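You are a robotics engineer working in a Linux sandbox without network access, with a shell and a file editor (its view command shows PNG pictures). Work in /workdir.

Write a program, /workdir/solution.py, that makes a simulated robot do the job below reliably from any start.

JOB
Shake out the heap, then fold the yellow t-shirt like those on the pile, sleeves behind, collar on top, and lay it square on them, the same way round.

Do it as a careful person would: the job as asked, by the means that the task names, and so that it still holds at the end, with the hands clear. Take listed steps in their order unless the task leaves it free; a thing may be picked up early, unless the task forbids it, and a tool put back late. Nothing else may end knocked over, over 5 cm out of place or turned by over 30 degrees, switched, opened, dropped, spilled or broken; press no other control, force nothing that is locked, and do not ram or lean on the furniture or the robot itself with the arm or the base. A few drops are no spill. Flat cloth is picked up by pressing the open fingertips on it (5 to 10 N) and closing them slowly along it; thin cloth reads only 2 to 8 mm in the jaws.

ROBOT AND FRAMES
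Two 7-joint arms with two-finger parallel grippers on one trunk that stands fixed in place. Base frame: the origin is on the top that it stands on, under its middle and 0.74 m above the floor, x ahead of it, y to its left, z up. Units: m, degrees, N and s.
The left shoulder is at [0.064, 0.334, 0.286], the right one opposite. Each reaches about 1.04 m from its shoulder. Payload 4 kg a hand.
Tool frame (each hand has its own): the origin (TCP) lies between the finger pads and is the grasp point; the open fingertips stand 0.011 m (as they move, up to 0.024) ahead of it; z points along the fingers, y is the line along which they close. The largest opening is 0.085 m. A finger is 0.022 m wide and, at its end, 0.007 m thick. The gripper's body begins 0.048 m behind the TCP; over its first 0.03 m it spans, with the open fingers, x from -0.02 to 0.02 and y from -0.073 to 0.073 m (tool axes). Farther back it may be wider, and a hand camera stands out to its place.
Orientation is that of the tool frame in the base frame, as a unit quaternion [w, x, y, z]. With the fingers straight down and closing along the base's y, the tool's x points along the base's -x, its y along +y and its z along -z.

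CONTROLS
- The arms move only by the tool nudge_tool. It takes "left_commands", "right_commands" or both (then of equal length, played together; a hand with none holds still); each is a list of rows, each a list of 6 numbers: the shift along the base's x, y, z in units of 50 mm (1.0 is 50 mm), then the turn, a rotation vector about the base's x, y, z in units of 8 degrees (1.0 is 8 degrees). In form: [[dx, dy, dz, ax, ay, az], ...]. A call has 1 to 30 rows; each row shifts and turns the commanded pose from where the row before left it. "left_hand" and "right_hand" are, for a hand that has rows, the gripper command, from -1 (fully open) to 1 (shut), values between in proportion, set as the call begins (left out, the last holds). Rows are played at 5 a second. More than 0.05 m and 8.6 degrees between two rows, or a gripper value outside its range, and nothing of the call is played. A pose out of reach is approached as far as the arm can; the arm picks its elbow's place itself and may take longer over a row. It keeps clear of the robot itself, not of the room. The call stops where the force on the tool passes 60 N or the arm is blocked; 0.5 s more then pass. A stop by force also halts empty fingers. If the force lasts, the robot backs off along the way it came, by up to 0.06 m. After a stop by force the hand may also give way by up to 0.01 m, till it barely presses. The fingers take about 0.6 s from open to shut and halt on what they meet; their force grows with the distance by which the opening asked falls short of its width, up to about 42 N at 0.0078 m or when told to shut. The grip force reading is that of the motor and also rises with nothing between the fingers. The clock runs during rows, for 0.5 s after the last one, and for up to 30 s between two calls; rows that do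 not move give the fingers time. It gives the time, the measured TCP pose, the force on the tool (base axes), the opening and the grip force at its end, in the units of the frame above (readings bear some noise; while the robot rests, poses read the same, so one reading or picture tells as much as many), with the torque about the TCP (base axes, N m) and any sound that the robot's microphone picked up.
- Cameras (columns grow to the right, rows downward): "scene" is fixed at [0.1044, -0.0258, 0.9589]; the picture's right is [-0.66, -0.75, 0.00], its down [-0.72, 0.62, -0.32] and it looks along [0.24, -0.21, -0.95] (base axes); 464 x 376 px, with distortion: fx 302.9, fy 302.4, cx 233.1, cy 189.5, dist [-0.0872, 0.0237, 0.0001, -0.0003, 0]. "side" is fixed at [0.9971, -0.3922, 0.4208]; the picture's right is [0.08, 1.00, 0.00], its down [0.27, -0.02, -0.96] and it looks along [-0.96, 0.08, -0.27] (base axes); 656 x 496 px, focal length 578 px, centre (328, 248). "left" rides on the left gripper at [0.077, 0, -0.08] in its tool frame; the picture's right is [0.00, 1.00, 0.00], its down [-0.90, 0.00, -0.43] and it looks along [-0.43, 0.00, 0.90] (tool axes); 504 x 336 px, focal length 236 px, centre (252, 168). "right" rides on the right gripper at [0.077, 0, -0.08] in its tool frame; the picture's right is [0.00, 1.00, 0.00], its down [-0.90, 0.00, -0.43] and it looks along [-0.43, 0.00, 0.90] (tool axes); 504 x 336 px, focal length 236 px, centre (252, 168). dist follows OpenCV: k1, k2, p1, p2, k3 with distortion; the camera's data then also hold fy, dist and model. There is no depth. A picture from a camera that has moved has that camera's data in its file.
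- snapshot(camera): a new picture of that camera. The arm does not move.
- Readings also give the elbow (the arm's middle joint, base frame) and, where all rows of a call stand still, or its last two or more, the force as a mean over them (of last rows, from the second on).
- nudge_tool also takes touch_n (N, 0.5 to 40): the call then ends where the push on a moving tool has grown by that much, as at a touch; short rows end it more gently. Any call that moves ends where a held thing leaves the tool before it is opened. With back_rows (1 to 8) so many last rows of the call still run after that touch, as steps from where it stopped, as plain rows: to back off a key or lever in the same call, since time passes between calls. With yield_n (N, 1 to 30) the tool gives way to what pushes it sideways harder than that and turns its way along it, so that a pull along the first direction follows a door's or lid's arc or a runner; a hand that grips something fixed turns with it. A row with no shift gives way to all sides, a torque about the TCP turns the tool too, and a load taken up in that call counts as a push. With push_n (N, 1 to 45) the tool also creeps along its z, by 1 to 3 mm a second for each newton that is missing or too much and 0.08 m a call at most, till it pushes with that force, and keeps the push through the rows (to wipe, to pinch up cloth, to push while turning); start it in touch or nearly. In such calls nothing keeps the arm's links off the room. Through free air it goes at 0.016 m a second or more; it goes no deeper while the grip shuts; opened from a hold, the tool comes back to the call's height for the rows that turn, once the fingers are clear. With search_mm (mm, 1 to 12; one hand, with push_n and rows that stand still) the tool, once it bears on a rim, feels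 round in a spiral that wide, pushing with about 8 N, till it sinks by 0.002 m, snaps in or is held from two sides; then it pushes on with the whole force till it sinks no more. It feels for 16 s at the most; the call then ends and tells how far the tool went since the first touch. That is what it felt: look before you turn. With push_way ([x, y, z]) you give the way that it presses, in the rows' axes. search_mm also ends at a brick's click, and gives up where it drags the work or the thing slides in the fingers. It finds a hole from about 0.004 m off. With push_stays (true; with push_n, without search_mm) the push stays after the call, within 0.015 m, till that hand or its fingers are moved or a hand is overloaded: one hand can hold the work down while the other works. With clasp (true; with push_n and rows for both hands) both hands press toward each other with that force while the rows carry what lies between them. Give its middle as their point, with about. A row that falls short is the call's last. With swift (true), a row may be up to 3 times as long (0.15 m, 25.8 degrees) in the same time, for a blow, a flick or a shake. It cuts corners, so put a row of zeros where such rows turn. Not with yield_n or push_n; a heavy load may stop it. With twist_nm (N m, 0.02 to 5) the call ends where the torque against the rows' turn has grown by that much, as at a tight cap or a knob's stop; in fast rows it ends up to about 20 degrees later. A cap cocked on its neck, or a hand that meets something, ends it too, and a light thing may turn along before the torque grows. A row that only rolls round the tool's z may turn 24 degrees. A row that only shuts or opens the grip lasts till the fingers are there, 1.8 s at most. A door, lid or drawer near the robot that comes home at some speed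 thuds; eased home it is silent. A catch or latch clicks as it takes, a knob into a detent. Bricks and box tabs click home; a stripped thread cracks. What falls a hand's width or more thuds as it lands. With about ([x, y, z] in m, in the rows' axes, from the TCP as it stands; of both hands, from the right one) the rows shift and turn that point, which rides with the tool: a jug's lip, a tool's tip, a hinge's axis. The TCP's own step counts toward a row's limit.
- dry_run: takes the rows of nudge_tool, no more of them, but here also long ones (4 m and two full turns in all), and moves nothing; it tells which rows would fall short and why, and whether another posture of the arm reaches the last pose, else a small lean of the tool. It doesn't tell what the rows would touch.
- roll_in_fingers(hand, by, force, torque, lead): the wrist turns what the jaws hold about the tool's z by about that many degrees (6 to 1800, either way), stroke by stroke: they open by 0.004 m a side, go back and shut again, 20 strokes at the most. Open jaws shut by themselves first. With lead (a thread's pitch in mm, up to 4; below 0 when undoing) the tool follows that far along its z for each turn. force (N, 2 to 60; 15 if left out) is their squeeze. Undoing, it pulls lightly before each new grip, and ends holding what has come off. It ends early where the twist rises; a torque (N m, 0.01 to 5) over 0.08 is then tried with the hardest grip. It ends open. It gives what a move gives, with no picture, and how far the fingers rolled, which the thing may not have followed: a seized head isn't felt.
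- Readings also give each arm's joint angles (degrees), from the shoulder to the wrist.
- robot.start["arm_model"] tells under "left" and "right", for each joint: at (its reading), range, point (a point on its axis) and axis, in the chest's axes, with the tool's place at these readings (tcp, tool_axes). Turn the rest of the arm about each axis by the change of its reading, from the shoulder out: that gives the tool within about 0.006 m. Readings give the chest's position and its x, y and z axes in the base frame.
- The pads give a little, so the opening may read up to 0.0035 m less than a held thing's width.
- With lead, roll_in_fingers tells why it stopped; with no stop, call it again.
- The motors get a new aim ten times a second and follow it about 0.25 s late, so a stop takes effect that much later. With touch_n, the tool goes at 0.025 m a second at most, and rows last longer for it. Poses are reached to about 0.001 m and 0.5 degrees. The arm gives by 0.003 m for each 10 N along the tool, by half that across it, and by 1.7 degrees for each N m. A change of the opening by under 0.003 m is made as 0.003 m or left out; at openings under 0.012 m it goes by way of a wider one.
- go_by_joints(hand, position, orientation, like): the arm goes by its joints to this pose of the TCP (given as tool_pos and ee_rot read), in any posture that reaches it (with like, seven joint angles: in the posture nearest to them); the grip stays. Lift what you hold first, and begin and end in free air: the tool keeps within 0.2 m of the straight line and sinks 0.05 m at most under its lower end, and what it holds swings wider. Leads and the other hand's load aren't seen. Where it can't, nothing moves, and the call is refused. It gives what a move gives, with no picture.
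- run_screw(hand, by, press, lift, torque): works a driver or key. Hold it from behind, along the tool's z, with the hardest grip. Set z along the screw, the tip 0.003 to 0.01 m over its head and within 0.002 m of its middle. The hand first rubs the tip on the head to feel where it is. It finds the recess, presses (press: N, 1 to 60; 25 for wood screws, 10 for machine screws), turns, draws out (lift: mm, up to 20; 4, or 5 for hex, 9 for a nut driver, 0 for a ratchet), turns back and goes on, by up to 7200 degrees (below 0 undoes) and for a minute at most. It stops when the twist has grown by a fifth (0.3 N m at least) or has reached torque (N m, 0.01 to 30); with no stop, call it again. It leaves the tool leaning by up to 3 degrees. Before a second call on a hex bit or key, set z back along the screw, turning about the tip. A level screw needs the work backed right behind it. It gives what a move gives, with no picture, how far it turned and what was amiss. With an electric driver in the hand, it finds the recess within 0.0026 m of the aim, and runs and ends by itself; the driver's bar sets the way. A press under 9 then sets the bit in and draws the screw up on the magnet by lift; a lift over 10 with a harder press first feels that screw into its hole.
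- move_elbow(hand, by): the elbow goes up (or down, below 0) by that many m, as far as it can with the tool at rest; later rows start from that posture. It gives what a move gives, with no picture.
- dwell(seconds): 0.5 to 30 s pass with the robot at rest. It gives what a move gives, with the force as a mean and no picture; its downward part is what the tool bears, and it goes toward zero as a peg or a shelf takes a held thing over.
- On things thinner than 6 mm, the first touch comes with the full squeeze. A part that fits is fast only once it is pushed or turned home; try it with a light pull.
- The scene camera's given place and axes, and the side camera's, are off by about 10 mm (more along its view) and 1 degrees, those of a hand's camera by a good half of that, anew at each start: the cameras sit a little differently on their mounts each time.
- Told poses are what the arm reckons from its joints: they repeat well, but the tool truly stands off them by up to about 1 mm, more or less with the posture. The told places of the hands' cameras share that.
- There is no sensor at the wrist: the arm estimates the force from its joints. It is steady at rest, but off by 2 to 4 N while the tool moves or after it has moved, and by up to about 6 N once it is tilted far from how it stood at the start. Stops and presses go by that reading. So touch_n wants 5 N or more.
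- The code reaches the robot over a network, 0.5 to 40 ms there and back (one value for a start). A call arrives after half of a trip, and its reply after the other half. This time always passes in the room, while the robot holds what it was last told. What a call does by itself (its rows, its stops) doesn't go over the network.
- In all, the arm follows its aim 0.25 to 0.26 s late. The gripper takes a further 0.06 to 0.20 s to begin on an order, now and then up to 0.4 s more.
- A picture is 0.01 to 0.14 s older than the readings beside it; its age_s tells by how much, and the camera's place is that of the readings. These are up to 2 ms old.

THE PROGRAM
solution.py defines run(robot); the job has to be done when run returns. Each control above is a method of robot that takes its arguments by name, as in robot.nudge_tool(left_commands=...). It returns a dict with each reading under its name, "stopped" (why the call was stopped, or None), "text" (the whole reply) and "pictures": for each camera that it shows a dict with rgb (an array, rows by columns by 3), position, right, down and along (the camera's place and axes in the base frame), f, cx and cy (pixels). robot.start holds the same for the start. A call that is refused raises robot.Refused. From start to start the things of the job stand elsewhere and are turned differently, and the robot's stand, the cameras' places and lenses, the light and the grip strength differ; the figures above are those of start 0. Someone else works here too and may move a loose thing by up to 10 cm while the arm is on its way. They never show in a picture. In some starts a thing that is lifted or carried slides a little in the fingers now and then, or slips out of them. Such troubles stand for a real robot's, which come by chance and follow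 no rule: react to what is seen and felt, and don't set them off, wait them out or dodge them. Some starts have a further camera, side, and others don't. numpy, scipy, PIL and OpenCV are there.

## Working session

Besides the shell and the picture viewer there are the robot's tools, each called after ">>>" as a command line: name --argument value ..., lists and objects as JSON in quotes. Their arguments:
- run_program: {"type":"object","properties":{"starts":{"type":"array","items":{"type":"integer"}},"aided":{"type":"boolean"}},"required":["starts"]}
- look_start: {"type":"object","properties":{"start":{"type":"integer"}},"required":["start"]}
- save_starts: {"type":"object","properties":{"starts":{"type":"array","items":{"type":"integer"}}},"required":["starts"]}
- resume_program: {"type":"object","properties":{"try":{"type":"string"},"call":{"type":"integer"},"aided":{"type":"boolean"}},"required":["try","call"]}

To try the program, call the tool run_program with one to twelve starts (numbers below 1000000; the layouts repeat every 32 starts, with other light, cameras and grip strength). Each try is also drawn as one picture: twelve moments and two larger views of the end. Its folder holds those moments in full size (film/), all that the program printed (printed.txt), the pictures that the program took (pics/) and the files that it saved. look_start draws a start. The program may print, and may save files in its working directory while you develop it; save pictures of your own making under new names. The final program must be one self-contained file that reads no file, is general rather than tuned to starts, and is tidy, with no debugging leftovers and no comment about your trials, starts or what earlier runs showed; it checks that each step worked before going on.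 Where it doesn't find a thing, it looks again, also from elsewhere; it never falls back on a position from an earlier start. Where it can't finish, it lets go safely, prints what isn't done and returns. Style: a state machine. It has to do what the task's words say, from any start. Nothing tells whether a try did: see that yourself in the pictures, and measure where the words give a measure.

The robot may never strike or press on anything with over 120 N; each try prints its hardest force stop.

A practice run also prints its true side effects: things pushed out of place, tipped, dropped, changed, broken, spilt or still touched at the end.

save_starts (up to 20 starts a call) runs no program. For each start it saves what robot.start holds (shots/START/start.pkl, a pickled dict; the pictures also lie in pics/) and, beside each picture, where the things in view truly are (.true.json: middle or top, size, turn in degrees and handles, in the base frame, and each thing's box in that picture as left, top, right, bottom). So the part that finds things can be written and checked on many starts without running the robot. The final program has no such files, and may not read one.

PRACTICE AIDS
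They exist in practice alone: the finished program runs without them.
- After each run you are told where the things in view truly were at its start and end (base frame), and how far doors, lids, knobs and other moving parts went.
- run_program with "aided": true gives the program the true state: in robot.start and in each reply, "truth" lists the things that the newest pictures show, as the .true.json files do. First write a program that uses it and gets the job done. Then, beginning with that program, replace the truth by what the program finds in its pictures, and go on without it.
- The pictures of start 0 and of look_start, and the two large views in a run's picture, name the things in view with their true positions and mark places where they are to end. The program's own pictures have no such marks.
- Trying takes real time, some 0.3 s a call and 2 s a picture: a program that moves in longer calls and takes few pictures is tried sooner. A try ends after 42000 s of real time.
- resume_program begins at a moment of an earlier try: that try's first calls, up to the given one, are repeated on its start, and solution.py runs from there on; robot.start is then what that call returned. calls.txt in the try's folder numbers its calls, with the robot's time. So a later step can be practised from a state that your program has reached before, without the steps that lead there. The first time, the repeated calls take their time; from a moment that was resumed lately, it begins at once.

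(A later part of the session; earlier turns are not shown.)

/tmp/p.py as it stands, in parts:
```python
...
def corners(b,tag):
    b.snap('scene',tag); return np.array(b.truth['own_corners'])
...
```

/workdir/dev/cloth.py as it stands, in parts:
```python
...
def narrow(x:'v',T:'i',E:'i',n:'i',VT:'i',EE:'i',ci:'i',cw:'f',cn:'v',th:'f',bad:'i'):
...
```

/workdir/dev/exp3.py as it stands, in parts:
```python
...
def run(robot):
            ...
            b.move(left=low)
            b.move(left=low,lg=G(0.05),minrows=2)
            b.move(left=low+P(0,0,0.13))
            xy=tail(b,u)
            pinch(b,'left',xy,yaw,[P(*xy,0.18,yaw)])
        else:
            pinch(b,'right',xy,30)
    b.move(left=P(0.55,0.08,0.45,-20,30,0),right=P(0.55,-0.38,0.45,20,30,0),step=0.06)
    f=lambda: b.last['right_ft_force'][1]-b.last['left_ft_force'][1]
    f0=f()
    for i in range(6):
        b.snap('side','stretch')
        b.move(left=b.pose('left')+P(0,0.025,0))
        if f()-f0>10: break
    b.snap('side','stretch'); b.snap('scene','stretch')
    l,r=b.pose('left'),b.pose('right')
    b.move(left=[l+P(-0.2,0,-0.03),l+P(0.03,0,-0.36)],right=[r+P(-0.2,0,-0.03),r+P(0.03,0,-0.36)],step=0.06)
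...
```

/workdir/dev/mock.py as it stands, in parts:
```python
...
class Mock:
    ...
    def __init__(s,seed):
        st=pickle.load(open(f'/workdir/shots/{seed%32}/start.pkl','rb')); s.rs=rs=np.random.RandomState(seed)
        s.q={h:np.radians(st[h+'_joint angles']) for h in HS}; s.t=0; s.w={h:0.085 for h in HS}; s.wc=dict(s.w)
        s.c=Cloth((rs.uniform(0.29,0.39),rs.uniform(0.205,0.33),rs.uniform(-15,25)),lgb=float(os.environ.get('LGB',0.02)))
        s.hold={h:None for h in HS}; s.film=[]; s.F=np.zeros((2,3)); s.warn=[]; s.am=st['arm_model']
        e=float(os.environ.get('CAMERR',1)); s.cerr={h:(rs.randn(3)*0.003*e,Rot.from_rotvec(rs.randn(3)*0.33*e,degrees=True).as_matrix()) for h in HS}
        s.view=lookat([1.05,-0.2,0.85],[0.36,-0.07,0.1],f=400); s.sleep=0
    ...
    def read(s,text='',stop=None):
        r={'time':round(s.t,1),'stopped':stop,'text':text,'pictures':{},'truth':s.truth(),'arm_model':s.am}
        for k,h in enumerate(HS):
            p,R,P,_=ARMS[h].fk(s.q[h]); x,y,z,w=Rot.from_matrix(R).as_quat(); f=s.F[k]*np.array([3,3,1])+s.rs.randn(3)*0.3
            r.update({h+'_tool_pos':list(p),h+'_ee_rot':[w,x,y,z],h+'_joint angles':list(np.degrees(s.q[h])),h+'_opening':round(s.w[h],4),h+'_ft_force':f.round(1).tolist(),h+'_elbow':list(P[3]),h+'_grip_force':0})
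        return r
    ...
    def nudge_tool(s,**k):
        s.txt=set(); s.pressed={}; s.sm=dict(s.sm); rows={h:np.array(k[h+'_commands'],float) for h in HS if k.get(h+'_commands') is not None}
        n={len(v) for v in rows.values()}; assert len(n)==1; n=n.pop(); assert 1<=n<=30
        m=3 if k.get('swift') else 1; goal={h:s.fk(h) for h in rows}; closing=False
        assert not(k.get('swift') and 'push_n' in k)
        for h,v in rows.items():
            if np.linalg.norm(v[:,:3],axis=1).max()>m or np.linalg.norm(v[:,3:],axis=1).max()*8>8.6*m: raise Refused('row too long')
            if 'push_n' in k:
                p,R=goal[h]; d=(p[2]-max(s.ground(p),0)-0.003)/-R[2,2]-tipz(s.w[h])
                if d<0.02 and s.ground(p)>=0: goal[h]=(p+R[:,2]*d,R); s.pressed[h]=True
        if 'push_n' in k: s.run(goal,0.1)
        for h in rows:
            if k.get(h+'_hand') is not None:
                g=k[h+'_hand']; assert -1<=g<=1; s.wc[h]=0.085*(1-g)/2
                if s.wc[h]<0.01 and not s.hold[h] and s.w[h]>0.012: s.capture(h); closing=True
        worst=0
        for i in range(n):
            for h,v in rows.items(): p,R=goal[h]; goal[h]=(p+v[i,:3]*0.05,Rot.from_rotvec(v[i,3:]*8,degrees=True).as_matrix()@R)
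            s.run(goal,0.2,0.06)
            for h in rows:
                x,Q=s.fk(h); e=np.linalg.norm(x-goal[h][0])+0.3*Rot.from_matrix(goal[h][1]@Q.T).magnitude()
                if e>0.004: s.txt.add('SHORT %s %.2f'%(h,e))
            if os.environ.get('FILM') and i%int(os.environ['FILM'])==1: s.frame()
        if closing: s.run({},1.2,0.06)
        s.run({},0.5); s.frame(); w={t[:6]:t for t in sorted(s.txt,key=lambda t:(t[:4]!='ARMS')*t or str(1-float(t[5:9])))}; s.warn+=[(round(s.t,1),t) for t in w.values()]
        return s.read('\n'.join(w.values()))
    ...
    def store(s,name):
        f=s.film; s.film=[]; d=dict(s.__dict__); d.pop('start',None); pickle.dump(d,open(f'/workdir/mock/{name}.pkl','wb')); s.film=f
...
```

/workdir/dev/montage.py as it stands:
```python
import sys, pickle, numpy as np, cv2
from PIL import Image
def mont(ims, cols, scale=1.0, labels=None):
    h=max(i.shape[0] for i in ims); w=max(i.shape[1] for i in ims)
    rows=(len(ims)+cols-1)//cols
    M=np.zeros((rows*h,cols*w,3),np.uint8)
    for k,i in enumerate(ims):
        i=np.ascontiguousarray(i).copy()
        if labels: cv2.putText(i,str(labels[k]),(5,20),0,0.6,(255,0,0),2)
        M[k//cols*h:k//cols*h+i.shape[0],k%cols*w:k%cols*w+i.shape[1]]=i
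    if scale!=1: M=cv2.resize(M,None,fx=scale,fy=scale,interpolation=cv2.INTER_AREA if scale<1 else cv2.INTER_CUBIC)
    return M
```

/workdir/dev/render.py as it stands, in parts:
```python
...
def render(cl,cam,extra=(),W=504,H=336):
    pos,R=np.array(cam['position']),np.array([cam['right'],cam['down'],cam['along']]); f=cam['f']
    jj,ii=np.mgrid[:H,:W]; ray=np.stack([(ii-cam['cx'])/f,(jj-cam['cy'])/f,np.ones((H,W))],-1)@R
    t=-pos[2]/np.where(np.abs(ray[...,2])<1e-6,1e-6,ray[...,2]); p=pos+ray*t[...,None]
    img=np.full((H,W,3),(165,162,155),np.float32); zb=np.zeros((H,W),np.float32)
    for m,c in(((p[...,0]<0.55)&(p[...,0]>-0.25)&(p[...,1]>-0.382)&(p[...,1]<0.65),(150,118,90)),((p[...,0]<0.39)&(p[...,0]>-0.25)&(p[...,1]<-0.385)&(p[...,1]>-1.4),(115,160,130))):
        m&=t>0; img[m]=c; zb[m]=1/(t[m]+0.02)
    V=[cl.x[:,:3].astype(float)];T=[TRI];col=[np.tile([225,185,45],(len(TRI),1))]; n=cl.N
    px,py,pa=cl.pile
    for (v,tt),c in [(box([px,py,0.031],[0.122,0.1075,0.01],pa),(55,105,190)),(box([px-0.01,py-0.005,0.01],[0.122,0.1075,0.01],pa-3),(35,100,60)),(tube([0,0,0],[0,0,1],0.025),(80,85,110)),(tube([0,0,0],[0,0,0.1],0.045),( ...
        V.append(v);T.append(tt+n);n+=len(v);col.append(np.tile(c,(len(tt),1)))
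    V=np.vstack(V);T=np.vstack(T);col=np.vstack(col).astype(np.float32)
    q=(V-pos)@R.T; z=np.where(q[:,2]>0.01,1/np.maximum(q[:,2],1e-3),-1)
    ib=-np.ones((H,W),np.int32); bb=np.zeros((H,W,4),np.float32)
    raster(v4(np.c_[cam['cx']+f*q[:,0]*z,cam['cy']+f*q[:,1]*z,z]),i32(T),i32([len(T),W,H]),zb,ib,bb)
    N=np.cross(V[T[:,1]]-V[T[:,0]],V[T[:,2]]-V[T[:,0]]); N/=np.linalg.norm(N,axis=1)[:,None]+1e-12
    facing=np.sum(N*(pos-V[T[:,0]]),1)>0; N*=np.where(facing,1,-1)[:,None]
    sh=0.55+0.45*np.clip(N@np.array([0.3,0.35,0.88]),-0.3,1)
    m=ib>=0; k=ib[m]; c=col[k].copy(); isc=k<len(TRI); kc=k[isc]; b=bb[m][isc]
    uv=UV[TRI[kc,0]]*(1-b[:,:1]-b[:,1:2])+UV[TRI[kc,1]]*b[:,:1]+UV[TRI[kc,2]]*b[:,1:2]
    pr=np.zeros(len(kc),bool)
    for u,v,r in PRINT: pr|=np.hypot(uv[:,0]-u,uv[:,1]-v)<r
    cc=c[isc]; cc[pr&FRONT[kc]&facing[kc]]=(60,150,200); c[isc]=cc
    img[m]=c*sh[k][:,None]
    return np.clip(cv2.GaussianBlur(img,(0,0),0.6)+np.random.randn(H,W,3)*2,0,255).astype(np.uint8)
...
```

```bash
cd /workdir; cat > dev/final.py <<'E'
"""Shake out a heaped t-shirt, fold it, and lay it on the pile of folded shirts.

The job is a state machine (class Job):

  SURVEY      find the shirt and the pile
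  PICK_UP     take the heap anywhere, lift it and shake it out
  REGRASP     hand over hand, take the lowest point, until two corners are held
  LAY_OUT     shake the shirt between the hands, draw it onto the table, read its outline
  TAKE_TIPS   take both sleeve tips; laying it out by them bares the hem
  TAKE_HEM    take both hem corners
  TURN_OVER   if it would come to lie face up: lay it crosswise and change hands
  DRAPE       lay it flat and face down, hem toward the robot
  FOLD_LEFT, FOLD_RIGHT   fold each side with its sleeve onto the back
  FOLD_HALF   bring the hem up to the shoulders
  STACK       take the packet by its shoulders and turn it over onto the pile
  INSPECT     compare it with the pile
  RECOVER     after a setback, begin again from what is still held

Lengths are in m and angles in degrees. A pose is [x, y, z, yaw, lean x, lean y]: the place of
the fingertips, the heading of the hand's camera side (the jaws close at right angles to it),
and how far the fingers point away from straight down, toward x and toward y.
"""
from enum import Enum, auto

import cv2
import numpy as np
from scipy import ndimage
from scipy.spatial.transform import Rotation

# The robot and its table.
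HANDS = ("left", "right")
SIGN = {"left": 1, "right": -1}
OTHER = {"left": "right", "right": "left"}
SHOULDER = {"left": np.array([0.06, 0.33, 0.286]), "right": np.array([0.06, -0.33, 0.286])}
TIP_AHEAD = 0.024       # shut fingertips ahead of the TCP
WRIST_BEHIND = 0.334    # wrist behind the fingertips
OPEN = 0.085
EMPTY = 0.0008          # shut jaws that read less than this hold nothing
FREE_ROWS = 212         # rows of a hand's picture that its own fingers leave free
TABLE_FRONT = 0.55
TABLE_RIGHT = -0.38
HANG_X = 0.44           # the shirt is hung up here, on the middle line, over the table
TIME_LIMIT = 430.0

# The shirt, lying flat: u across it, v from the hem toward the collar.
HEM, ARMPIT, CUFF = (0.175, 0.0), (0.173, 0.285), (0.214, 0.283)
TIP, SHOULDER_SEAM, NECK = (0.253, 0.385), (0.15, 0.443), (0.056, 0.478)
PILE_TOP = 0.041


class Setback(Exception):
    """A step did not work, but the job can be taken up again."""


class GiveUp(Exception):
    """The job cannot be finished."""


# ---------------------------------------------------------------- geometry

def unit(heading):
    return np.array([np.cos(np.radians(heading)), np.sin(np.radians(heading))])


def heading_of(vector):
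    return np.degrees(np.arctan2(vector[1], vector[0]))


def nearest_angle(angle, near, period=360):
    return near + (angle - near + period / 2) % period - period / 2


def pose(x, y, z, yaw=0.0, lean_x=0.0, lean_y=0.0):
    return np.array([x, y, z, yaw, lean_x, lean_y], float)


def raised(place, by):
    return place + pose(0, 0, by)


def at_height(place, z):
    return raised(place, z - place[2])


def orientation(place):
    lean = Rotation.from_rotvec([place[5], -place[4], 0], degrees=True)
    return lean * Rotation.from_euler("xz", [180, place[3]], degrees=True)


def finger_axis(place):
    return orientation(place).apply([0, 0, 1])


def wrist_of(place):
    return place[:3] - WRIST_BEHIND * finger_axis(place)


def level(hand, x, y, z, lean=88):
    """A pose with the fingers about level, pointing at the other hand's side, camera on top."""
    return pose(x, y, z, -90 * SIGN[hand], 0, -lean * SIGN[hand])


def within_reach(hand, place):
    return 0.255 < np.linalg.norm(wrist_of(place) - SHOULDER[hand]) < 0.71


def leaned_into_reach(hand, place):
    """The pose, leaned about the jaws' closing line as little as brings it within reach."""
    for lean in sorted(range(-27, 28, 3), key=abs):
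        leaned = place + pose(0, 0, 0, 0, *(lean * unit(place[3])))
        if within_reach(hand, leaned):
            return leaned
    return None


def pinch_pose(hand, point, closing):
    """A reachable pose at a point of the table whose jaws close about along a heading."""
    toward = heading_of(point - SHOULDER[hand][:2])
    for off in (0, 20, -20, 40, -40, 60, -60, 90):
        yaw = nearest_angle(closing + off + 90, toward, 180)
        place = leaned_into_reach(hand, pose(*point, 0, yaw))
        if place is not None:
            return place
    raise Setback("the cloth lies out of reach")


class Frame:
    """Axes on the table: v along a heading, u to the left of it."""

    def __init__(self, origin, heading):
        self.origin, self.heading = np.array(origin, float), heading
        self.axes = np.array([unit(heading + 90), unit(heading)])

    def xy(self, uv):
        return self.origin + np.asarray(uv) @ self.axes

    def uv(self, xy):
        return (np.asarray(xy)[..., :2] - self.origin) @ self.axes.T

    def shifted(self, u, v, turn=0.0):
        return Frame(self.xy((u, v)), self.heading + turn)

    def pose(self, u, v, z, yaw=0.0, lean_u=0.0, lean_v=0.0):
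        return pose(*self.xy((u, v)), z, self.heading + yaw, *(np.array([lean_u, lean_v]) @ self.axes))


# ---------------------------------------------------------------- seeing

def colour_ratios(picture):
    """Logarithms of red over green and of blue over green, and the green itself."""
    rgb = cv2.GaussianBlur(picture["rgb"].astype(np.float32), (0, 0), 0.6) + 6
    return np.log(rgb[..., 0] / rgb[..., 1]), np.log(rgb[..., 2] / rgb[..., 1]), rgb[..., 1]


def yellow(picture):
    red, blue, green = colour_ratios(picture)
    plain = -blue - 1.5 * np.abs(red - 0.15) > 0.5
    glaring = (green > 225) & (-blue > 0.15) & (-blue > 3.5 * red) & (red > -0.05)
    return plain | glaring


def project(picture, points):
    """Columns and rows at which points show in a picture."""
    rays = points - picture["position"]
    scale = picture["f"] / np.maximum(rays @ picture["along"], 1e-3)
    return picture["cx"] + scale * (rays @ picture["right"]), picture["cy"] + scale * (rays @ picture["down"])


def largest_part(mask):
    labels, count = ndimage.label(mask)
    if count == 0:
        return mask
    return labels == 1 + np.argmax(np.bincount(labels.ravel())[1:])


class TopView:
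    """A picture laid onto a level plane, as a grid over the table."""

    CELL = 0.002
    CORNER = np.array([-0.1, -0.55])
    SHAPE = (400, 650)

    def __init__(self, picture, height):
        cells = np.moveaxis(np.indices(self.SHAPE), 0, -1) * self.CELL + self.CORNER
        columns, rows = project(picture, np.dstack([cells, np.full(self.SHAPE, height)]))
        self.maps = columns.astype(np.float32), rows.astype(np.float32)

    def sample(self, image):
        return cv2.remap(image.astype(np.float32), *self.maps, cv2.INTER_LINEAR)

    def blob(self, mask):
        """The largest patch of a picture's mask, on the grid and without holes."""
        patch = largest_part(ndimage.binary_opening(self.sample(mask) > 0.5, iterations=2))
        return ndimage.binary_fill_holes(patch)

    def points(self, cells):
        return np.argwhere(cells) * self.CELL + self.CORNER


class Shirt:
    """The yellow cloth as one picture shows it from above."""

    def __init__(self, picture, height=0.008):
        view = TopView(picture, height)
        self.cells = view.blob(yellow(picture))
        self.points = view.points(self.cells)
        self.area = len(self.points) * TopView.CELL ** 2
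        red, blue, _ = colour_ratios(picture)
        print_cells = (view.sample(blue - red) > 0.2) & self.cells
        self.shows_print = print_cells.sum() * TopView.CELL ** 2 > 1.5e-4

    def corner(self, near, outward, radius=0.06):
        """The point near a place that lies farthest along a heading, or None."""
        points = self.points[np.linalg.norm(self.points - near, axis=1) < radius]
        if len(points) < 30:
            return None
        reach = points @ unit(outward)
        tip = points[reach > reach.max() - 0.004].mean(axis=0)
        return tip + (reach.max() - tip @ unit(outward)) * unit(outward)

    def fit(self, outline, frame):
        """Lay an outline on the cloth's edge, starting from a frame: the misfit and its frame."""
        gap = ndimage.distance_transform_edt(self.cells == ndimage.binary_erosion(self.cells))
        gap = np.minimum(gap * TopView.CELL, 0.04)
        dots = np.concatenate([np.linspace(a, b, int(np.linalg.norm(b - a) / 0.015) + 1, endpoint=False)
                               for a, b in zip(outline, outline[1:])])
        dots = dots[dots[:, 1] > 0.11]
        shifts = np.mgrid[-0.06:0.061:0.005, -0.11:0.031:0.005].reshape(2, -1).T
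        best = np.inf, frame
        for turn in range(-18, 19, 2):
            turned = frame.shifted(0, 0, turn)
            places = turned.xy(shifts[:, None] + dots)
            cells = np.clip(np.rint((places - TopView.CORNER) / TopView.CELL), 0, np.array(TopView.SHAPE) - 1)
            misfit = gap[tuple(cells.astype(int).T)].T
            misfit = np.where(places[..., 0] > TABLE_FRONT + 0.03, np.minimum(misfit, 0.015), misfit).mean(axis=1)
            if misfit.min() < best[0]:
                best = misfit.min(), turned.shifted(*shifts[misfit.argmin()])
        return best

    def span(self, frame, v):
        """The least and the greatest u of the cloth at a v of a frame."""
        uv = frame.uv(self.points)
        across = uv[np.abs(uv[:, 1] - v) < 0.003, 0]
        if len(across) == 0:
            raise Setback("the shirt is shorter than it should be")
        return np.array([across.min(), across.max()])

    def body_frame(self, heading):
        """The frame of a shirt that lies hem first, from the middle of its hem along its sides."""
        frame = Frame(self.points.mean(axis=0), heading)
        for _ in range(2):
            frame = frame.shifted(0, np.percentile(frame.uv(self.points)[:, 1], 0.5))
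            stations = np.arange(0.04, 0.22, 0.01)
            slope, offset = np.polyfit(stations, [self.span(frame, v).mean() for v in stations], 1)
            frame = frame.shifted(offset, 0, np.degrees(np.arctan(slope)))
        return frame


def rectangle(points, heading):
    """The frame at the middle of the rectangle round some points, and its width and length."""
    angle = cv2.minAreaRect((points * 1000).astype(np.float32))[2]
    frame = Frame(points.mean(axis=0), nearest_angle(angle, heading, 90))
    low, high = np.percentile(frame.uv(points), [0.2, 99.8], axis=0)
    return frame.shifted(*(low + high) / 2), high - low


class Pile:
    """The top shirt of the pile; its frame's v points away from the collar."""

    def __init__(self, frame, size):
        self.frame, self.size = frame, size
        self.corners = frame.xy(np.array([[1, 1], [1, -1], [-1, -1], [-1, 1]]) * size / 2)

    @classmethod
    def find(cls, picture):
        view = TopView(picture, PILE_TOP - 0.006)
        red, blue, _ = colour_ratios(picture)
        on_table = project(picture, np.array([[HANG_X, TABLE_RIGHT + 0.1, 0.0]]))[0][0]
        dyed = (red < -0.25) & (blue - red > 0.3)
        dyed[:, max(int(on_table), 0):] = False
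        cells = view.blob(dyed)
        if cells.sum() * TopView.CELL ** 2 < 0.03:
            return None
        top_colour = np.median(view.sample(blue)[cells])
        points = view.points(view.blob(dyed & (np.abs(blue - top_colour) < 0.4)))
        if len(points) * TopView.CELL ** 2 < 0.03:
            return None
        frame, size = rectangle(points, 0)
        return cls(frame, size) if 0.17 < size.min() and size.max() < 0.3 else None


def hanging_cloth(pictures, y):
    """The points of space below the hanging place that every picture shows as yellow cloth."""
    cell = 0.004
    grid = np.moveaxis(np.mgrid[HANG_X - 0.16:HANG_X + 0.16:cell, y - 0.14:y + 0.14:cell, 0.05:0.6:cell], 0, -1)
    cloth = np.ones(grid.shape[:3], bool)
    for picture in pictures:
        mask = largest_part(ndimage.binary_opening(yellow(picture)[:FREE_ROWS]))
        mask = ndimage.binary_dilation(ndimage.binary_fill_holes(mask))
        columns, rows = (np.rint(a).astype(int) for a in project(picture, grid))
        seen = (columns >= 0) & (columns < mask.shape[1]) & (rows >= 0) & (rows < mask.shape[0])
        cloth &= seen & mask[np.where(seen, rows, 0), np.where(seen, columns, 0)]
    return grid[largest_part(cloth)]


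def lowest_tail(cloth):
    """The middle of the lowest few centimetres of hanging cloth, at the height of its end."""
    bottom = np.partition(cloth[:, 2], 3)[3]
    end = cloth[cloth[:, 2] <= bottom + 0.005]
    end = end[np.argmin(np.linalg.norm(end - np.median(end, axis=0), axis=1))]
    tail = cloth[(cloth[:, 2] < bottom + 0.03) & (np.linalg.norm(cloth[:, :2] - end[:2], axis=1) < 0.035)]
    return np.r_[(tail[:, :2].mean(axis=0) + end[:2]) / 2, bottom]


def mirrored(point):
    return -point[0], point[1]


def hung_from(left, right, between):
    """The part of the shirt's outline between two held corners, in the frame of the hands."""
    left, right, between = np.array(left), np.array(right), np.array(between)
    across = (left - right) / np.linalg.norm(left - right)
    points = np.vstack([left, between, right]) - (left + right) / 2
    return np.c_[points @ across, np.abs(points @ [-across[1], across[0]])]


_SLEEVE_AND_COLLAR = [ARMPIT, CUFF, TIP, SHOULDER_SEAM, NECK, mirrored(NECK), mirrored(SHOULDER_SEAM)]
BY_HEM_CORNER_AND_TIP = hung_from(HEM, mirrored(TIP), _SLEEVE_AND_COLLAR)
BY_TIPS = hung_from(TIP, mirrored(TIP), [CUFF, ARMPIT, HEM, mirrored(HEM), mirrored(ARMPIT), mirrored(CUFF)])


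# ---------------------------------------------------------------- moving

class Arms:
    """Both arms, moved by poses of the fingertips."""

    def __init__(self, robot):
        self.robot, self.readings = robot, robot.start

    @property
    def time(self):
        return self.readings["time"]

    def pose(self, hand):
        w, x, y, z = self.readings[hand + "_ee_rot"]
        turn = Rotation.from_quat([x, y, z, w])
        axis = turn.apply([0, 0, 1])
        lean = np.degrees(np.arccos(np.clip(-axis[2], -1, 1))) * unit(heading_of(axis))
        place = pose(*(self.readings[hand + "_tool_pos"] + TIP_AHEAD * axis), 0, *lean)
        yaw = heading_of((Rotation.from_rotvec([lean[1], -lean[0], 0], degrees=True).inv() * turn).apply([1, 0, 0]))
        # Of the yaws a full turn apart, the one that the wrist's last joint stands at.
        toward = heading_of(place[:2] - SHOULDER[hand][:2])
        place[3] = nearest_angle(yaw, toward - SIGN[hand] * self.readings[hand + "_joint angles"][6])
        return place

    def holds(self, hand):
        return EMPTY < self.readings[hand + "_opening"] < 0.02

    def expect_hold(self, *hands):
        for hand in hands:
            if not self.holds(hand):
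                raise Setback(f"the {hand} hand holds no cloth")

    def tension(self):
        """How hard the cloth draws the hands toward each other."""
        return (self.readings["right_ft_force"][1] - self.readings["left_ft_force"][1]) / 2

    def look(self, camera):
        return self.robot.snapshot(camera=camera)["pictures"][camera]

    def _call(self, control, **arguments):
        try:
            self.readings = control(**arguments)
        except self.robot.Refused as refusal:
            raise Setback(f"a move was refused ({refusal})") from None
        if self.readings["stopped"] and "touch_n" not in arguments:
            raise Setback(f"a move was stopped ({self.readings['stopped']})")

    def _play(self, rows, widths, **options):
        for hand, width in widths.items():
            options[hand + "_hand"] = float(np.clip(1 - 2 * width / OPEN, -1, 1))
        for first in range(0, max(map(len, rows.values())), 30):
            commands = {hand + "_commands": np.asarray(part[first:first + 30], float).tolist()
                        for hand, part in rows.items()}
            self._call(self.robot.nudge_tool, **commands, **options)

    def move(self, paths, widths=None, step=0.09, turn=20, **options):
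        """Lead each hand through its poses, in step, by at most so much a row."""
        widths = widths or {}
        paths = {**{hand: [self.pose(hand)] for hand in widths}, **paths}
        here = {hand: self.pose(hand) for hand in paths}
        rows = {hand: [] for hand in paths}
        for leg in range(max(map(len, paths.values()))):
            goals = {hand: path[min(leg, len(path) - 1)] for hand, path in paths.items()}
            count = max(max(np.linalg.norm(goal[:3] - here[hand][:3]) / step,
                            np.linalg.norm(goal[3:] - here[hand][3:]) / turn) for hand, goal in goals.items())
            for hand, goal in goals.items():
                places = np.linspace(here[hand], goal, max(int(np.ceil(count)), 1) + 1)
                rows[hand] += [self._row(a, b) for a, b in zip(places, places[1:])]
            here = goals
        if step > 0.045 or turn > 8:
            options["swift"] = True
        self._play(rows, widths, **options)

    @staticmethod
    def _row(start, end):
        shift = end[:3] - start[:3] - TIP_AHEAD * (finger_axis(end) - finger_axis(start))
        turn = (orientation(end) * orientation(start).inv()).as_rotvec(degrees=True)
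        return np.r_[shift / 0.05, turn / 8]

    def grip(self, hands, width, **options):
        self._play({hand: np.zeros((1, 6)) for hand in hands}, dict.fromkeys(hands, width), **options)

    def wait(self, seconds):
        self._call(self.robot.dwell, seconds=seconds)

    def shake(self, hands, height, times=2):
        down, up = [0, 0, -height / 0.05, 0, 0, 0], [0, 0, height / 0.05, 0, 0, 0]
        self._play({hand: [down, up] * times for hand in hands}, {}, swift=True)
        self.expect_hold(*hands)

    def raise_elbows(self, hands, limit=35):
        """Bring up an elbow that has swung far round the line from shoulder to wrist."""
        for hand in hands:
            line = wrist_of(self.pose(hand)) - SHOULDER[hand]
            out = np.cross(line, self.readings[hand + "_elbow"] - SHOULDER[hand])
            upright = np.cross(line, [0, 0, 1])
            if out @ upright < np.cos(np.radians(limit)) * np.linalg.norm(out) * np.linalg.norm(upright):
                self._call(self.robot.move_elbow, hand=hand, by=0.3)

    def hover(self, places, width, via=None, height=0.07):
        """Bring the opened hands above their places."""
        via = via or {}
        self.move({hand: via.get(hand, []) + [raised(place, height)] for hand, place in places.items()},
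                  dict.fromkeys(places, width))
        self.raise_elbows(places)

    def pinch(self, places, slack=None):
        """Press the fingertips on flat cloth and close them along it, shifting by the slack."""
        self.move({hand: [raised(place, 0.003 + 0.011 * np.sin(np.radians(np.linalg.norm(place[4:]))))]
                   for hand, place in places.items()}, step=0.035, turn=8)
        rows = {hand: np.zeros((3, 6)) for hand in places}
        for hand, shift in (slack or {}).items():
            rows[hand][2, :2] = shift / 0.05
        self._play(rows, {}, push_n=7)
        self.grip(places, 0, push_n=7)

    def let_go(self, paths, width=0.024):
        """Open a little and follow paths that stroke the pinched cloth flat."""
        self.grip(paths, width)
        self.move(paths, step=0.06)


# ---------------------------------------------------------------- the job

class State(Enum):
    SURVEY = auto()
    PICK_UP = auto()
    REGRASP = auto()
    LAY_OUT = auto()
    TAKE_TIPS = auto()
    TAKE_HEM = auto()
    TURN_OVER = auto()
    DRAPE = auto()
    FOLD_LEFT = auto()
    FOLD_RIGHT = auto()
    FOLD_HALF = auto()
    STACK = auto()
    INSPECT = auto()
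    RECOVER = auto()
    DONE = auto()


class Job:
    """Each state is the method of its name, which returns the next state."""

    TABLE_VIEW = pose(0.305, -0.12, 0.476, 0, 11)
    PACKET_VIEW = pose(0.37, -0.12, 0.34, 0, 11)
    PILE_VIEW = pose(0.32, 0.27, 0.336, 0, 11)
    DRAPE_HEADING = -6
    HEM_HOLD = 0.153        # half the distance of the hands that hold the hem

    def __init__(self, robot):
        self.arms = Arms(robot)
        self.state = State.SURVEY
        self.pile = None        # the pile, as last seen
        self.shirt = None       # the shirt, as last seen
        self.heaped = True      # the shirt still lies as it was found
        self.holder = None      # the hand by which the shirt hangs
        self.grabs = 0          # lowest points taken since it was picked up
        self.span = None        # distance of the hands that spreads it
        self.targets = {}       # corners to take next: hand -> (point, outward heading)
        self.face_up = False    # draped by its hem as it is, it would lie face up

    def run(self):
        try:
            while self.state is not State.DONE:
                if self.arms.time > TIME_LIMIT:
                    raise GiveUp("the time is up")
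                self.step()
            print("The shirt lies folded on the pile.")
        except GiveUp as reason:
            self.put_down()
            print(f"Not done: the shirt is not neatly folded on the pile; {reason} ({self.state.name}).")

    def step(self):
        try:
            self.state = getattr(self, self.state.name.lower())()
        except Setback as setback:
            print(f"{self.state.name}: {setback}.")
            if self.state is State.RECOVER:
                self.arms.wait(2)
            self.state = State.RECOVER

    # ---- looking

    def clear_of_table(self, hand):
        place = self.arms.pose(hand)
        return at_height(place, max(place[2], 0.18))

    def pile_view(self):
        if self.pile is None:
            return self.PILE_VIEW
        x, y = self.pile.frame.origin
        return pose(max(x - 0.02, 0.3), y, *self.PILE_VIEW[2:])

    def step_back(self, view=TABLE_VIEW):
        """Open hands: the right one looks down on the table, the left one on the pile."""
        self.arms.move({"left": [self.clear_of_table("left"), self.pile_view()],
                        "right": [self.clear_of_table("right"), view]}, dict.fromkeys(HANDS, OPEN))
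        self.arms.raise_elbows(HANDS)

    def see_shirt(self, height=0.008):
        """Look for the shirt with the right hand, from other places too if need be."""
        start = self.arms.pose("right")
        for shift in (None, (0.1, 0, 0.05), (0, -0.15, 0.05), (0.05, 0.12, 0.1)):
            if shift:
                self.arms.move({"right": [start + pose(*shift)]})
            self.shirt = Shirt(self.arms.look("right"), height)
            if self.shirt.area > 0.01:
                return self.shirt
        raise GiveUp("it is nowhere to be seen on the table")

    def see_pile(self):
        """Look for the pile with the left hand, from other places too if need be."""
        start = self.arms.pose("left")
        for shift in (None, (0, 0, 0.12), (0.05, 0.15, 0.1), (0.1, -0.08, 0.1)):
            if shift:
                self.arms.move({"left": [start + pose(*shift)]})
            pile = Pile.find(self.arms.look("left"))
            if pile:
                self.pile = pile
                return pile
        raise GiveUp("the pile is nowhere to be seen")

    # ---- shaking out

    def survey(self):
        self.step_back()
        self.see_shirt(0.05 if self.heaped else 0.015)
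        if self.pile is None:
            self.see_pile()
        return State.PICK_UP

    def pick_up(self):
        arms = self.arms
        arms.move({"right": [level("right", 0.52, -0.33, 0.3)]})
        if self.heaped:
            self.heaped = False
            self.grasp_heap()
        else:
            self.pinch_anywhere()
        arms.expect_hold("left")
        self.holder, self.grabs = "left", 0
        arms.move({"left": [at_height(arms.pose("left"), 0.3), level("left", HANG_X, 0, 0.64)]})
        arms.shake(["left"], 0.13, times=3)
        return State.REGRASP

    def grasp_heap(self):
        """Close the left hand on the top folds of the heap, wherever it lies by then."""
        arms, middle = self.arms, self.shirt.points.mean(axis=0)
        for _ in range(3):
            arms.move({"left": [pose(*middle, 0.26, -90)]})
            heap = Shirt(arms.look("left"), 0.06)
            if heap.area < 0.005:
                raise Setback("the heap is no longer where it was seen")
            seen, middle = middle, heap.points.mean(axis=0)
            if np.linalg.norm(middle - seen) < 0.03:
                break
        arms.move({"left": [pose(*middle, 0.15, -90), pose(*middle, 0.05, -90)]}, step=0.05)
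        arms.grip(["left"], 0)

    def pinch_anywhere(self):
        """Pinch the shirt with the left hand near an end of it, however high it lies there."""
        points = self.shirt.points
        handy = points[(points[:, 0] > 0.18) & (points[:, 0] < TABLE_FRONT - 0.02) & (points[:, 1] > -0.3)
                       & (np.linalg.norm(points - SHOULDER["left"][:2], axis=1) > 0.2)]
        if len(handy) == 0:
            handy = points
        middle = handy.mean(axis=0)
        end = handy[np.argmax(np.linalg.norm(handy - middle, axis=1))]
        outward = heading_of(end - middle)
        place = pinch_pose("left", end - 0.025 * unit(outward), outward)
        self.arms.hover({"left": place}, 0.05, height=0.08)
        self.arms.move({"left": [raised(place, -0.005)]}, step=0.01, turn=8, touch_n=6)
        self.arms.grip(["left"], 0, push_n=7)

    def regrasp(self):
        arms, holder, seeker = self.arms, self.holder, OTHER[self.holder]
        tail = self.find_tail()
        length = arms.pose(holder)[2] - tail[2]
        grab = level(seeker, *tail, lean=100)
        grab[:3] += 0.019 * finger_axis(grab)
        before = grab + pose(0, 0.1 * SIGN[seeker], -0.03)
        arms.move({seeker: [before, raised(grab, -0.03), raised(grab, 0.026)]}, step=0.05)
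        arms.grip([seeker], 0)
        if not arms.holds(seeker):
            arms.move({seeker: [before]}, {seeker: OPEN})
            return State.REGRASP
        self.grabs += 1
        # The hands part and come to one height, so that the cloth hangs free between them.
        apart = min(length, 0.5) / 4
        middle = (arms.pose(holder)[2] + tail[2]) / 2
        paths = {holder: [level(holder, HANG_X, apart * SIGN[holder], middle + apart)],
                 seeker: [level(seeker, HANG_X, apart * SIGN[seeker], middle - apart)]}
        if self.grabs >= 3 and length > 0.48:
            self.span = length - 0.035
            self.spread(paths, {hand: -90 * SIGN[hand] for hand in HANDS})
            return State.LAY_OUT
        for hand in HANDS:
            paths[hand].append(level(hand, HANG_X, 1.2 * apart * SIGN[hand], 0.6))
        arms.move(paths)
        arms.expect_hold(seeker)
        arms.move({holder: [arms.pose(holder), arms.pose(holder) + pose(0, 0.07 * SIGN[holder], -0.03)],
                   seeker: [arms.pose(seeker), raised(arms.pose(seeker), 0.08)]}, {holder: OPEN})
        self.holder = seeker
        return State.REGRASP

    def find_tail(self):
        """Hang the shirt up and find its lowest point from three views of the free hand."""
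        arms, holder, seeker = self.arms, self.holder, OTHER[self.holder]
        top, eye, stand_off = (0.8 if self.grabs else 0.64), 0.25, 0.16 * SIGN[seeker]

        def view(x):
            return level(seeker, HANG_X + x, stand_off, eye, lean=98)

        for _ in range(5):
            arms.move({holder: [level(holder, HANG_X, 0, top)], seeker: [view(0.1)]}, {seeker: OPEN})
            arms.wait(0.6)
            arms.expect_hold(holder)
            pictures = [arms.look(seeker)]
            cloth = hanging_cloth(pictures, 0)
            middle = cloth[np.abs(cloth[:, 1]) < 0.003]
            if len(middle) < 30:
                eye, top = min(eye + 0.06, 0.4), max(top - 0.06, 0.55)
                continue
            too_low = eye - 0.035 - middle[:, 2].min()
            if too_low > 0:
                eye, top = max(eye - 0.03, 0.19), min(top + 0.05, 0.85)
                continue
            if too_low < -0.13:
                eye = middle[:, 2].min() - 0.03
                continue
            for x in (-0.1, 0):
                arms.move({seeker: [view(x)]})
                pictures.append(arms.look(seeker))
            cloth = hanging_cloth(pictures, 0)
            if len(cloth) > 100:
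                return lowest_tail(cloth)
        raise Setback("the lowest point of the hanging shirt was not found")

    # ---- spreading

    def over_front(self, x, z, lean, yaws):
        """Poses of both hands that hold the shirt spread across the table."""
        right = min(-0.15 - self.span / 2, -0.345) if self.span < 0.47 else -0.345
        return {hand: pose(x, right + self.span * (hand == "left"), z, yaws[hand], lean, -20 * SIGN[hand])
                for hand in HANDS}

    def spread(self, paths, yaws):
        """Go on from some paths to hold the shirt just taut, above the table's front."""
        ends = self.over_front(0.54, 0.47, 20, yaws)
        self.arms.move({hand: paths[hand] + [ends[hand]] for hand in HANDS})
        self.arms.expect_hold(*HANDS)
        if self.arms.tension() > 7:
            self.span -= 0.025

    def lay_out(self):
        arms = self.arms
        yaws = {hand: arms.pose(hand)[3] for hand in HANDS}
        arms.shake(HANDS, 0.09)
        way = [self.over_front(*point, yaws) for point in
               [(0.63, 0.41, 25), (0.62, 0.27, 15), (0.5, 0.17, 5), (0.36, 0.11, -5), (0.215, 0.06, -22)]]
        way[-1]["right"][2] = 0.03
        arms.move({hand: [places[hand] for places in way] for hand in HANDS}, step=0.07)
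        arms.expect_hold(*HANDS)
        line = Frame((arms.pose("left")[:2] + arms.pose("right")[:2]) / 2, 0)
        arms.grip(["right"], 0.03)
        arms.move({"right": [arms.pose("right") + pose(0.02, -0.03, 0.05), self.clear_of_table("right"),
                             self.TABLE_VIEW]}, {"right": OPEN})
        arms.raise_elbows(["right"])
        shirt = self.see_shirt()
        outlines = {"both": BY_TIPS, "right": BY_HEM_CORNER_AND_TIP, "left": BY_HEM_CORNER_AND_TIP * [-1, 1]}
        fits = {tip: shirt.fit(outline, line) for tip, outline in outlines.items()}
        tip = min(fits, key=lambda key: fits[key][0])
        misfit, frame = fits[tip]
        if misfit > 0.016:
            raise Setback("the laid shirt shows no known outline")
        if tip == "both":
            self.face_up = self.face_up and not shirt.shows_print
            self.targets = {hand: (frame.xy((HEM[0] * SIGN[hand], TIP[1])), frame.heading + 45 * SIGN[hand])
                            for hand in HANDS}
            return State.TAKE_HEM
        self.face_up = shirt.shows_print
        self.targets = {OTHER[tip]: (frame.xy(outlines[tip][3]), frame.heading - 28 * SIGN[tip])}
        if tip == "right":
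            self.targets["right"] = (frame.xy(outlines[tip][-1] + (0.02, 0.03)), frame.heading - 90)
        return State.TAKE_TIPS

    def release_left(self):
        if self.arms.holds("left"):
            self.arms.grip(["left"], 0.03)

    def take_corners(self, place_for, via, slack=None):
        """Pinch the target corners, after a second look at each from just above it."""
        def places():
            return {hand: place_for(hand, self.on_table(point - 0.013 * unit(outward)), outward)
                    for hand, (point, outward) in self.targets.items()}

        self.aim(dict.fromkeys(self.targets, self.shirt), 0.07)
        self.arms.hover(places(), 0.038, via, height=0.08)
        self.aim({hand: Shirt(self.arms.look(hand), 0.005) for hand in self.targets}, 0.035)
        self.arms.pinch(places(), slack)

    def aim(self, shirts, radius):
        for hand, (point, outward) in self.targets.items():
            corner = shirts[hand].corner(point, outward, radius)
            if corner is None:
                raise Setback("a corner is not where it should be")
            self.targets[hand] = corner, outward

    @staticmethod
    def on_table(point):
        return np.array([min(point[0], TABLE_FRONT - 0.018), max(point[1], TABLE_RIGHT + 0.018)])

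    def take_tips(self):
        arms = self.arms
        if "left" in self.targets:
            self.release_left()
        self.take_corners(pinch_pose, {hand: [self.clear_of_table(hand)] for hand in self.targets})
        arms.expect_hold(*HANDS)
        here = {hand: arms.pose(hand) for hand in HANDS}
        self.span = np.clip(np.linalg.norm(here["left"][:2] - here["right"][:2]), 0.4, 0.46)
        self.spread({hand: [raised(here[hand], 0.12)] for hand in HANDS}, {hand: here[hand][3] for hand in HANDS})
        return State.LAY_OUT

    def take_hem(self):
        arms = self.arms
        self.release_left()
        across = self.targets["left"][0] - self.targets["right"][0]
        hem = Frame((0, 0), nearest_angle(heading_of(across) - 90, 0))
        self.take_corners(lambda hand, point, _: pose(*point, 0, hem.heading - 45 * SIGN[hand]),
                          {hand: [self.clear_of_table(hand)] for hand in HANDS},
                          {hand: -0.012 * SIGN[hand] * hem.axes[0] for hand in HANDS})
        arms.expect_hold(*HANDS)
        left, right = arms.pose("left")[:2], arms.pose("right")[:2]
        if not 0.25 < np.linalg.norm(left - right) < 0.34:
            raise Setback("the corners taken are not those of the hem")
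        hem = Frame((left + right) / 2, hem.heading)
        up = self.by_hem(hem, [(-0.02, 0.18, 70, 10, 0)])
        aloft = self.by_hem(Frame((0.5, -0.14), self.DRAPE_HEADING), [(0, 0.5, 90, 35, 0)])
        if abs(hem.heading) > 45:
            turning = self.by_hem(Frame((0.42, -0.08), hem.heading / 2), [(0, 0.42, 90, 15, 0)])
            up = {hand: up[hand] + turning[hand] for hand in HANDS}
        arms.move({hand: up[hand] + aloft[hand] for hand in HANDS}, step=0.08)
        arms.shake(HANDS, 0.07)
        return State.TURN_OVER if self.face_up else State.DRAPE

    def by_hem(self, frame, way):
        """Paths of the hands that hold the hem: rows of v, z, inward yaw, lean and extra width."""
        return {hand: [frame.pose(SIGN[hand] * (self.HEM_HOLD + wider), v, z, -yaw * SIGN[hand], 0, lean)
                       for v, z, yaw, lean, wider in way] for hand in HANDS}

    def turn_over(self):
        arms = self.arms
        frame = Frame((0.36, min(self.pile.corners[:, 1].min() - 0.14, -0.02)), -78)
        turning = self.by_hem(Frame((0.44, -0.22), -40), [(0, 0.5, 75, 25, 0)])
        laying = self.by_hem(frame, [(0.29, 0.47, 65, 25, 0), (0.27, 0.3, 65, 15, 0), (0.17, 0.13, 65, 0, 0),
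                                     (0.08, 0.05, 65, -15, 0), (0.025, 0.02, 65, -28, -0.003)])
        arms.move({hand: turning[hand] + laying[hand] for hand in HANDS}, step=0.07)
        arms.expect_hold(*HANDS)
        arms.let_go(self.by_hem(frame, [(0.015, 0.024, 65, -30, 0.008), (-0.01, 0.02, 65, -30, 0.022),
                                        (-0.01, 0.1, 65, -30, 0.022)]))
        self.step_back()
        self.see_shirt()
        hem = frame.shifted(0, 0, 180)
        self.targets = {hand: (hem.xy((HEM[0] * SIGN[hand], 0)), hem.heading + 45 * SIGN[hand]) for hand in HANDS}
        self.face_up = False
        return State.TAKE_HEM

    def drape(self):
        arms = self.arms
        frame = Frame((0.125, np.clip(self.pile.corners[:, 1].min() - 0.205, -0.12, -0.095)), self.DRAPE_HEADING)
        arms.move(self.by_hem(frame, [(0.52, 0.48, 90, 35, 0), (0.51, 0.28, 90, 15, 0), (0.38, 0.16, 100, 0, 0),
                                      (0.2, 0.08, 120, -15, 0), (0.1, 0.045, 135, -25, 0),
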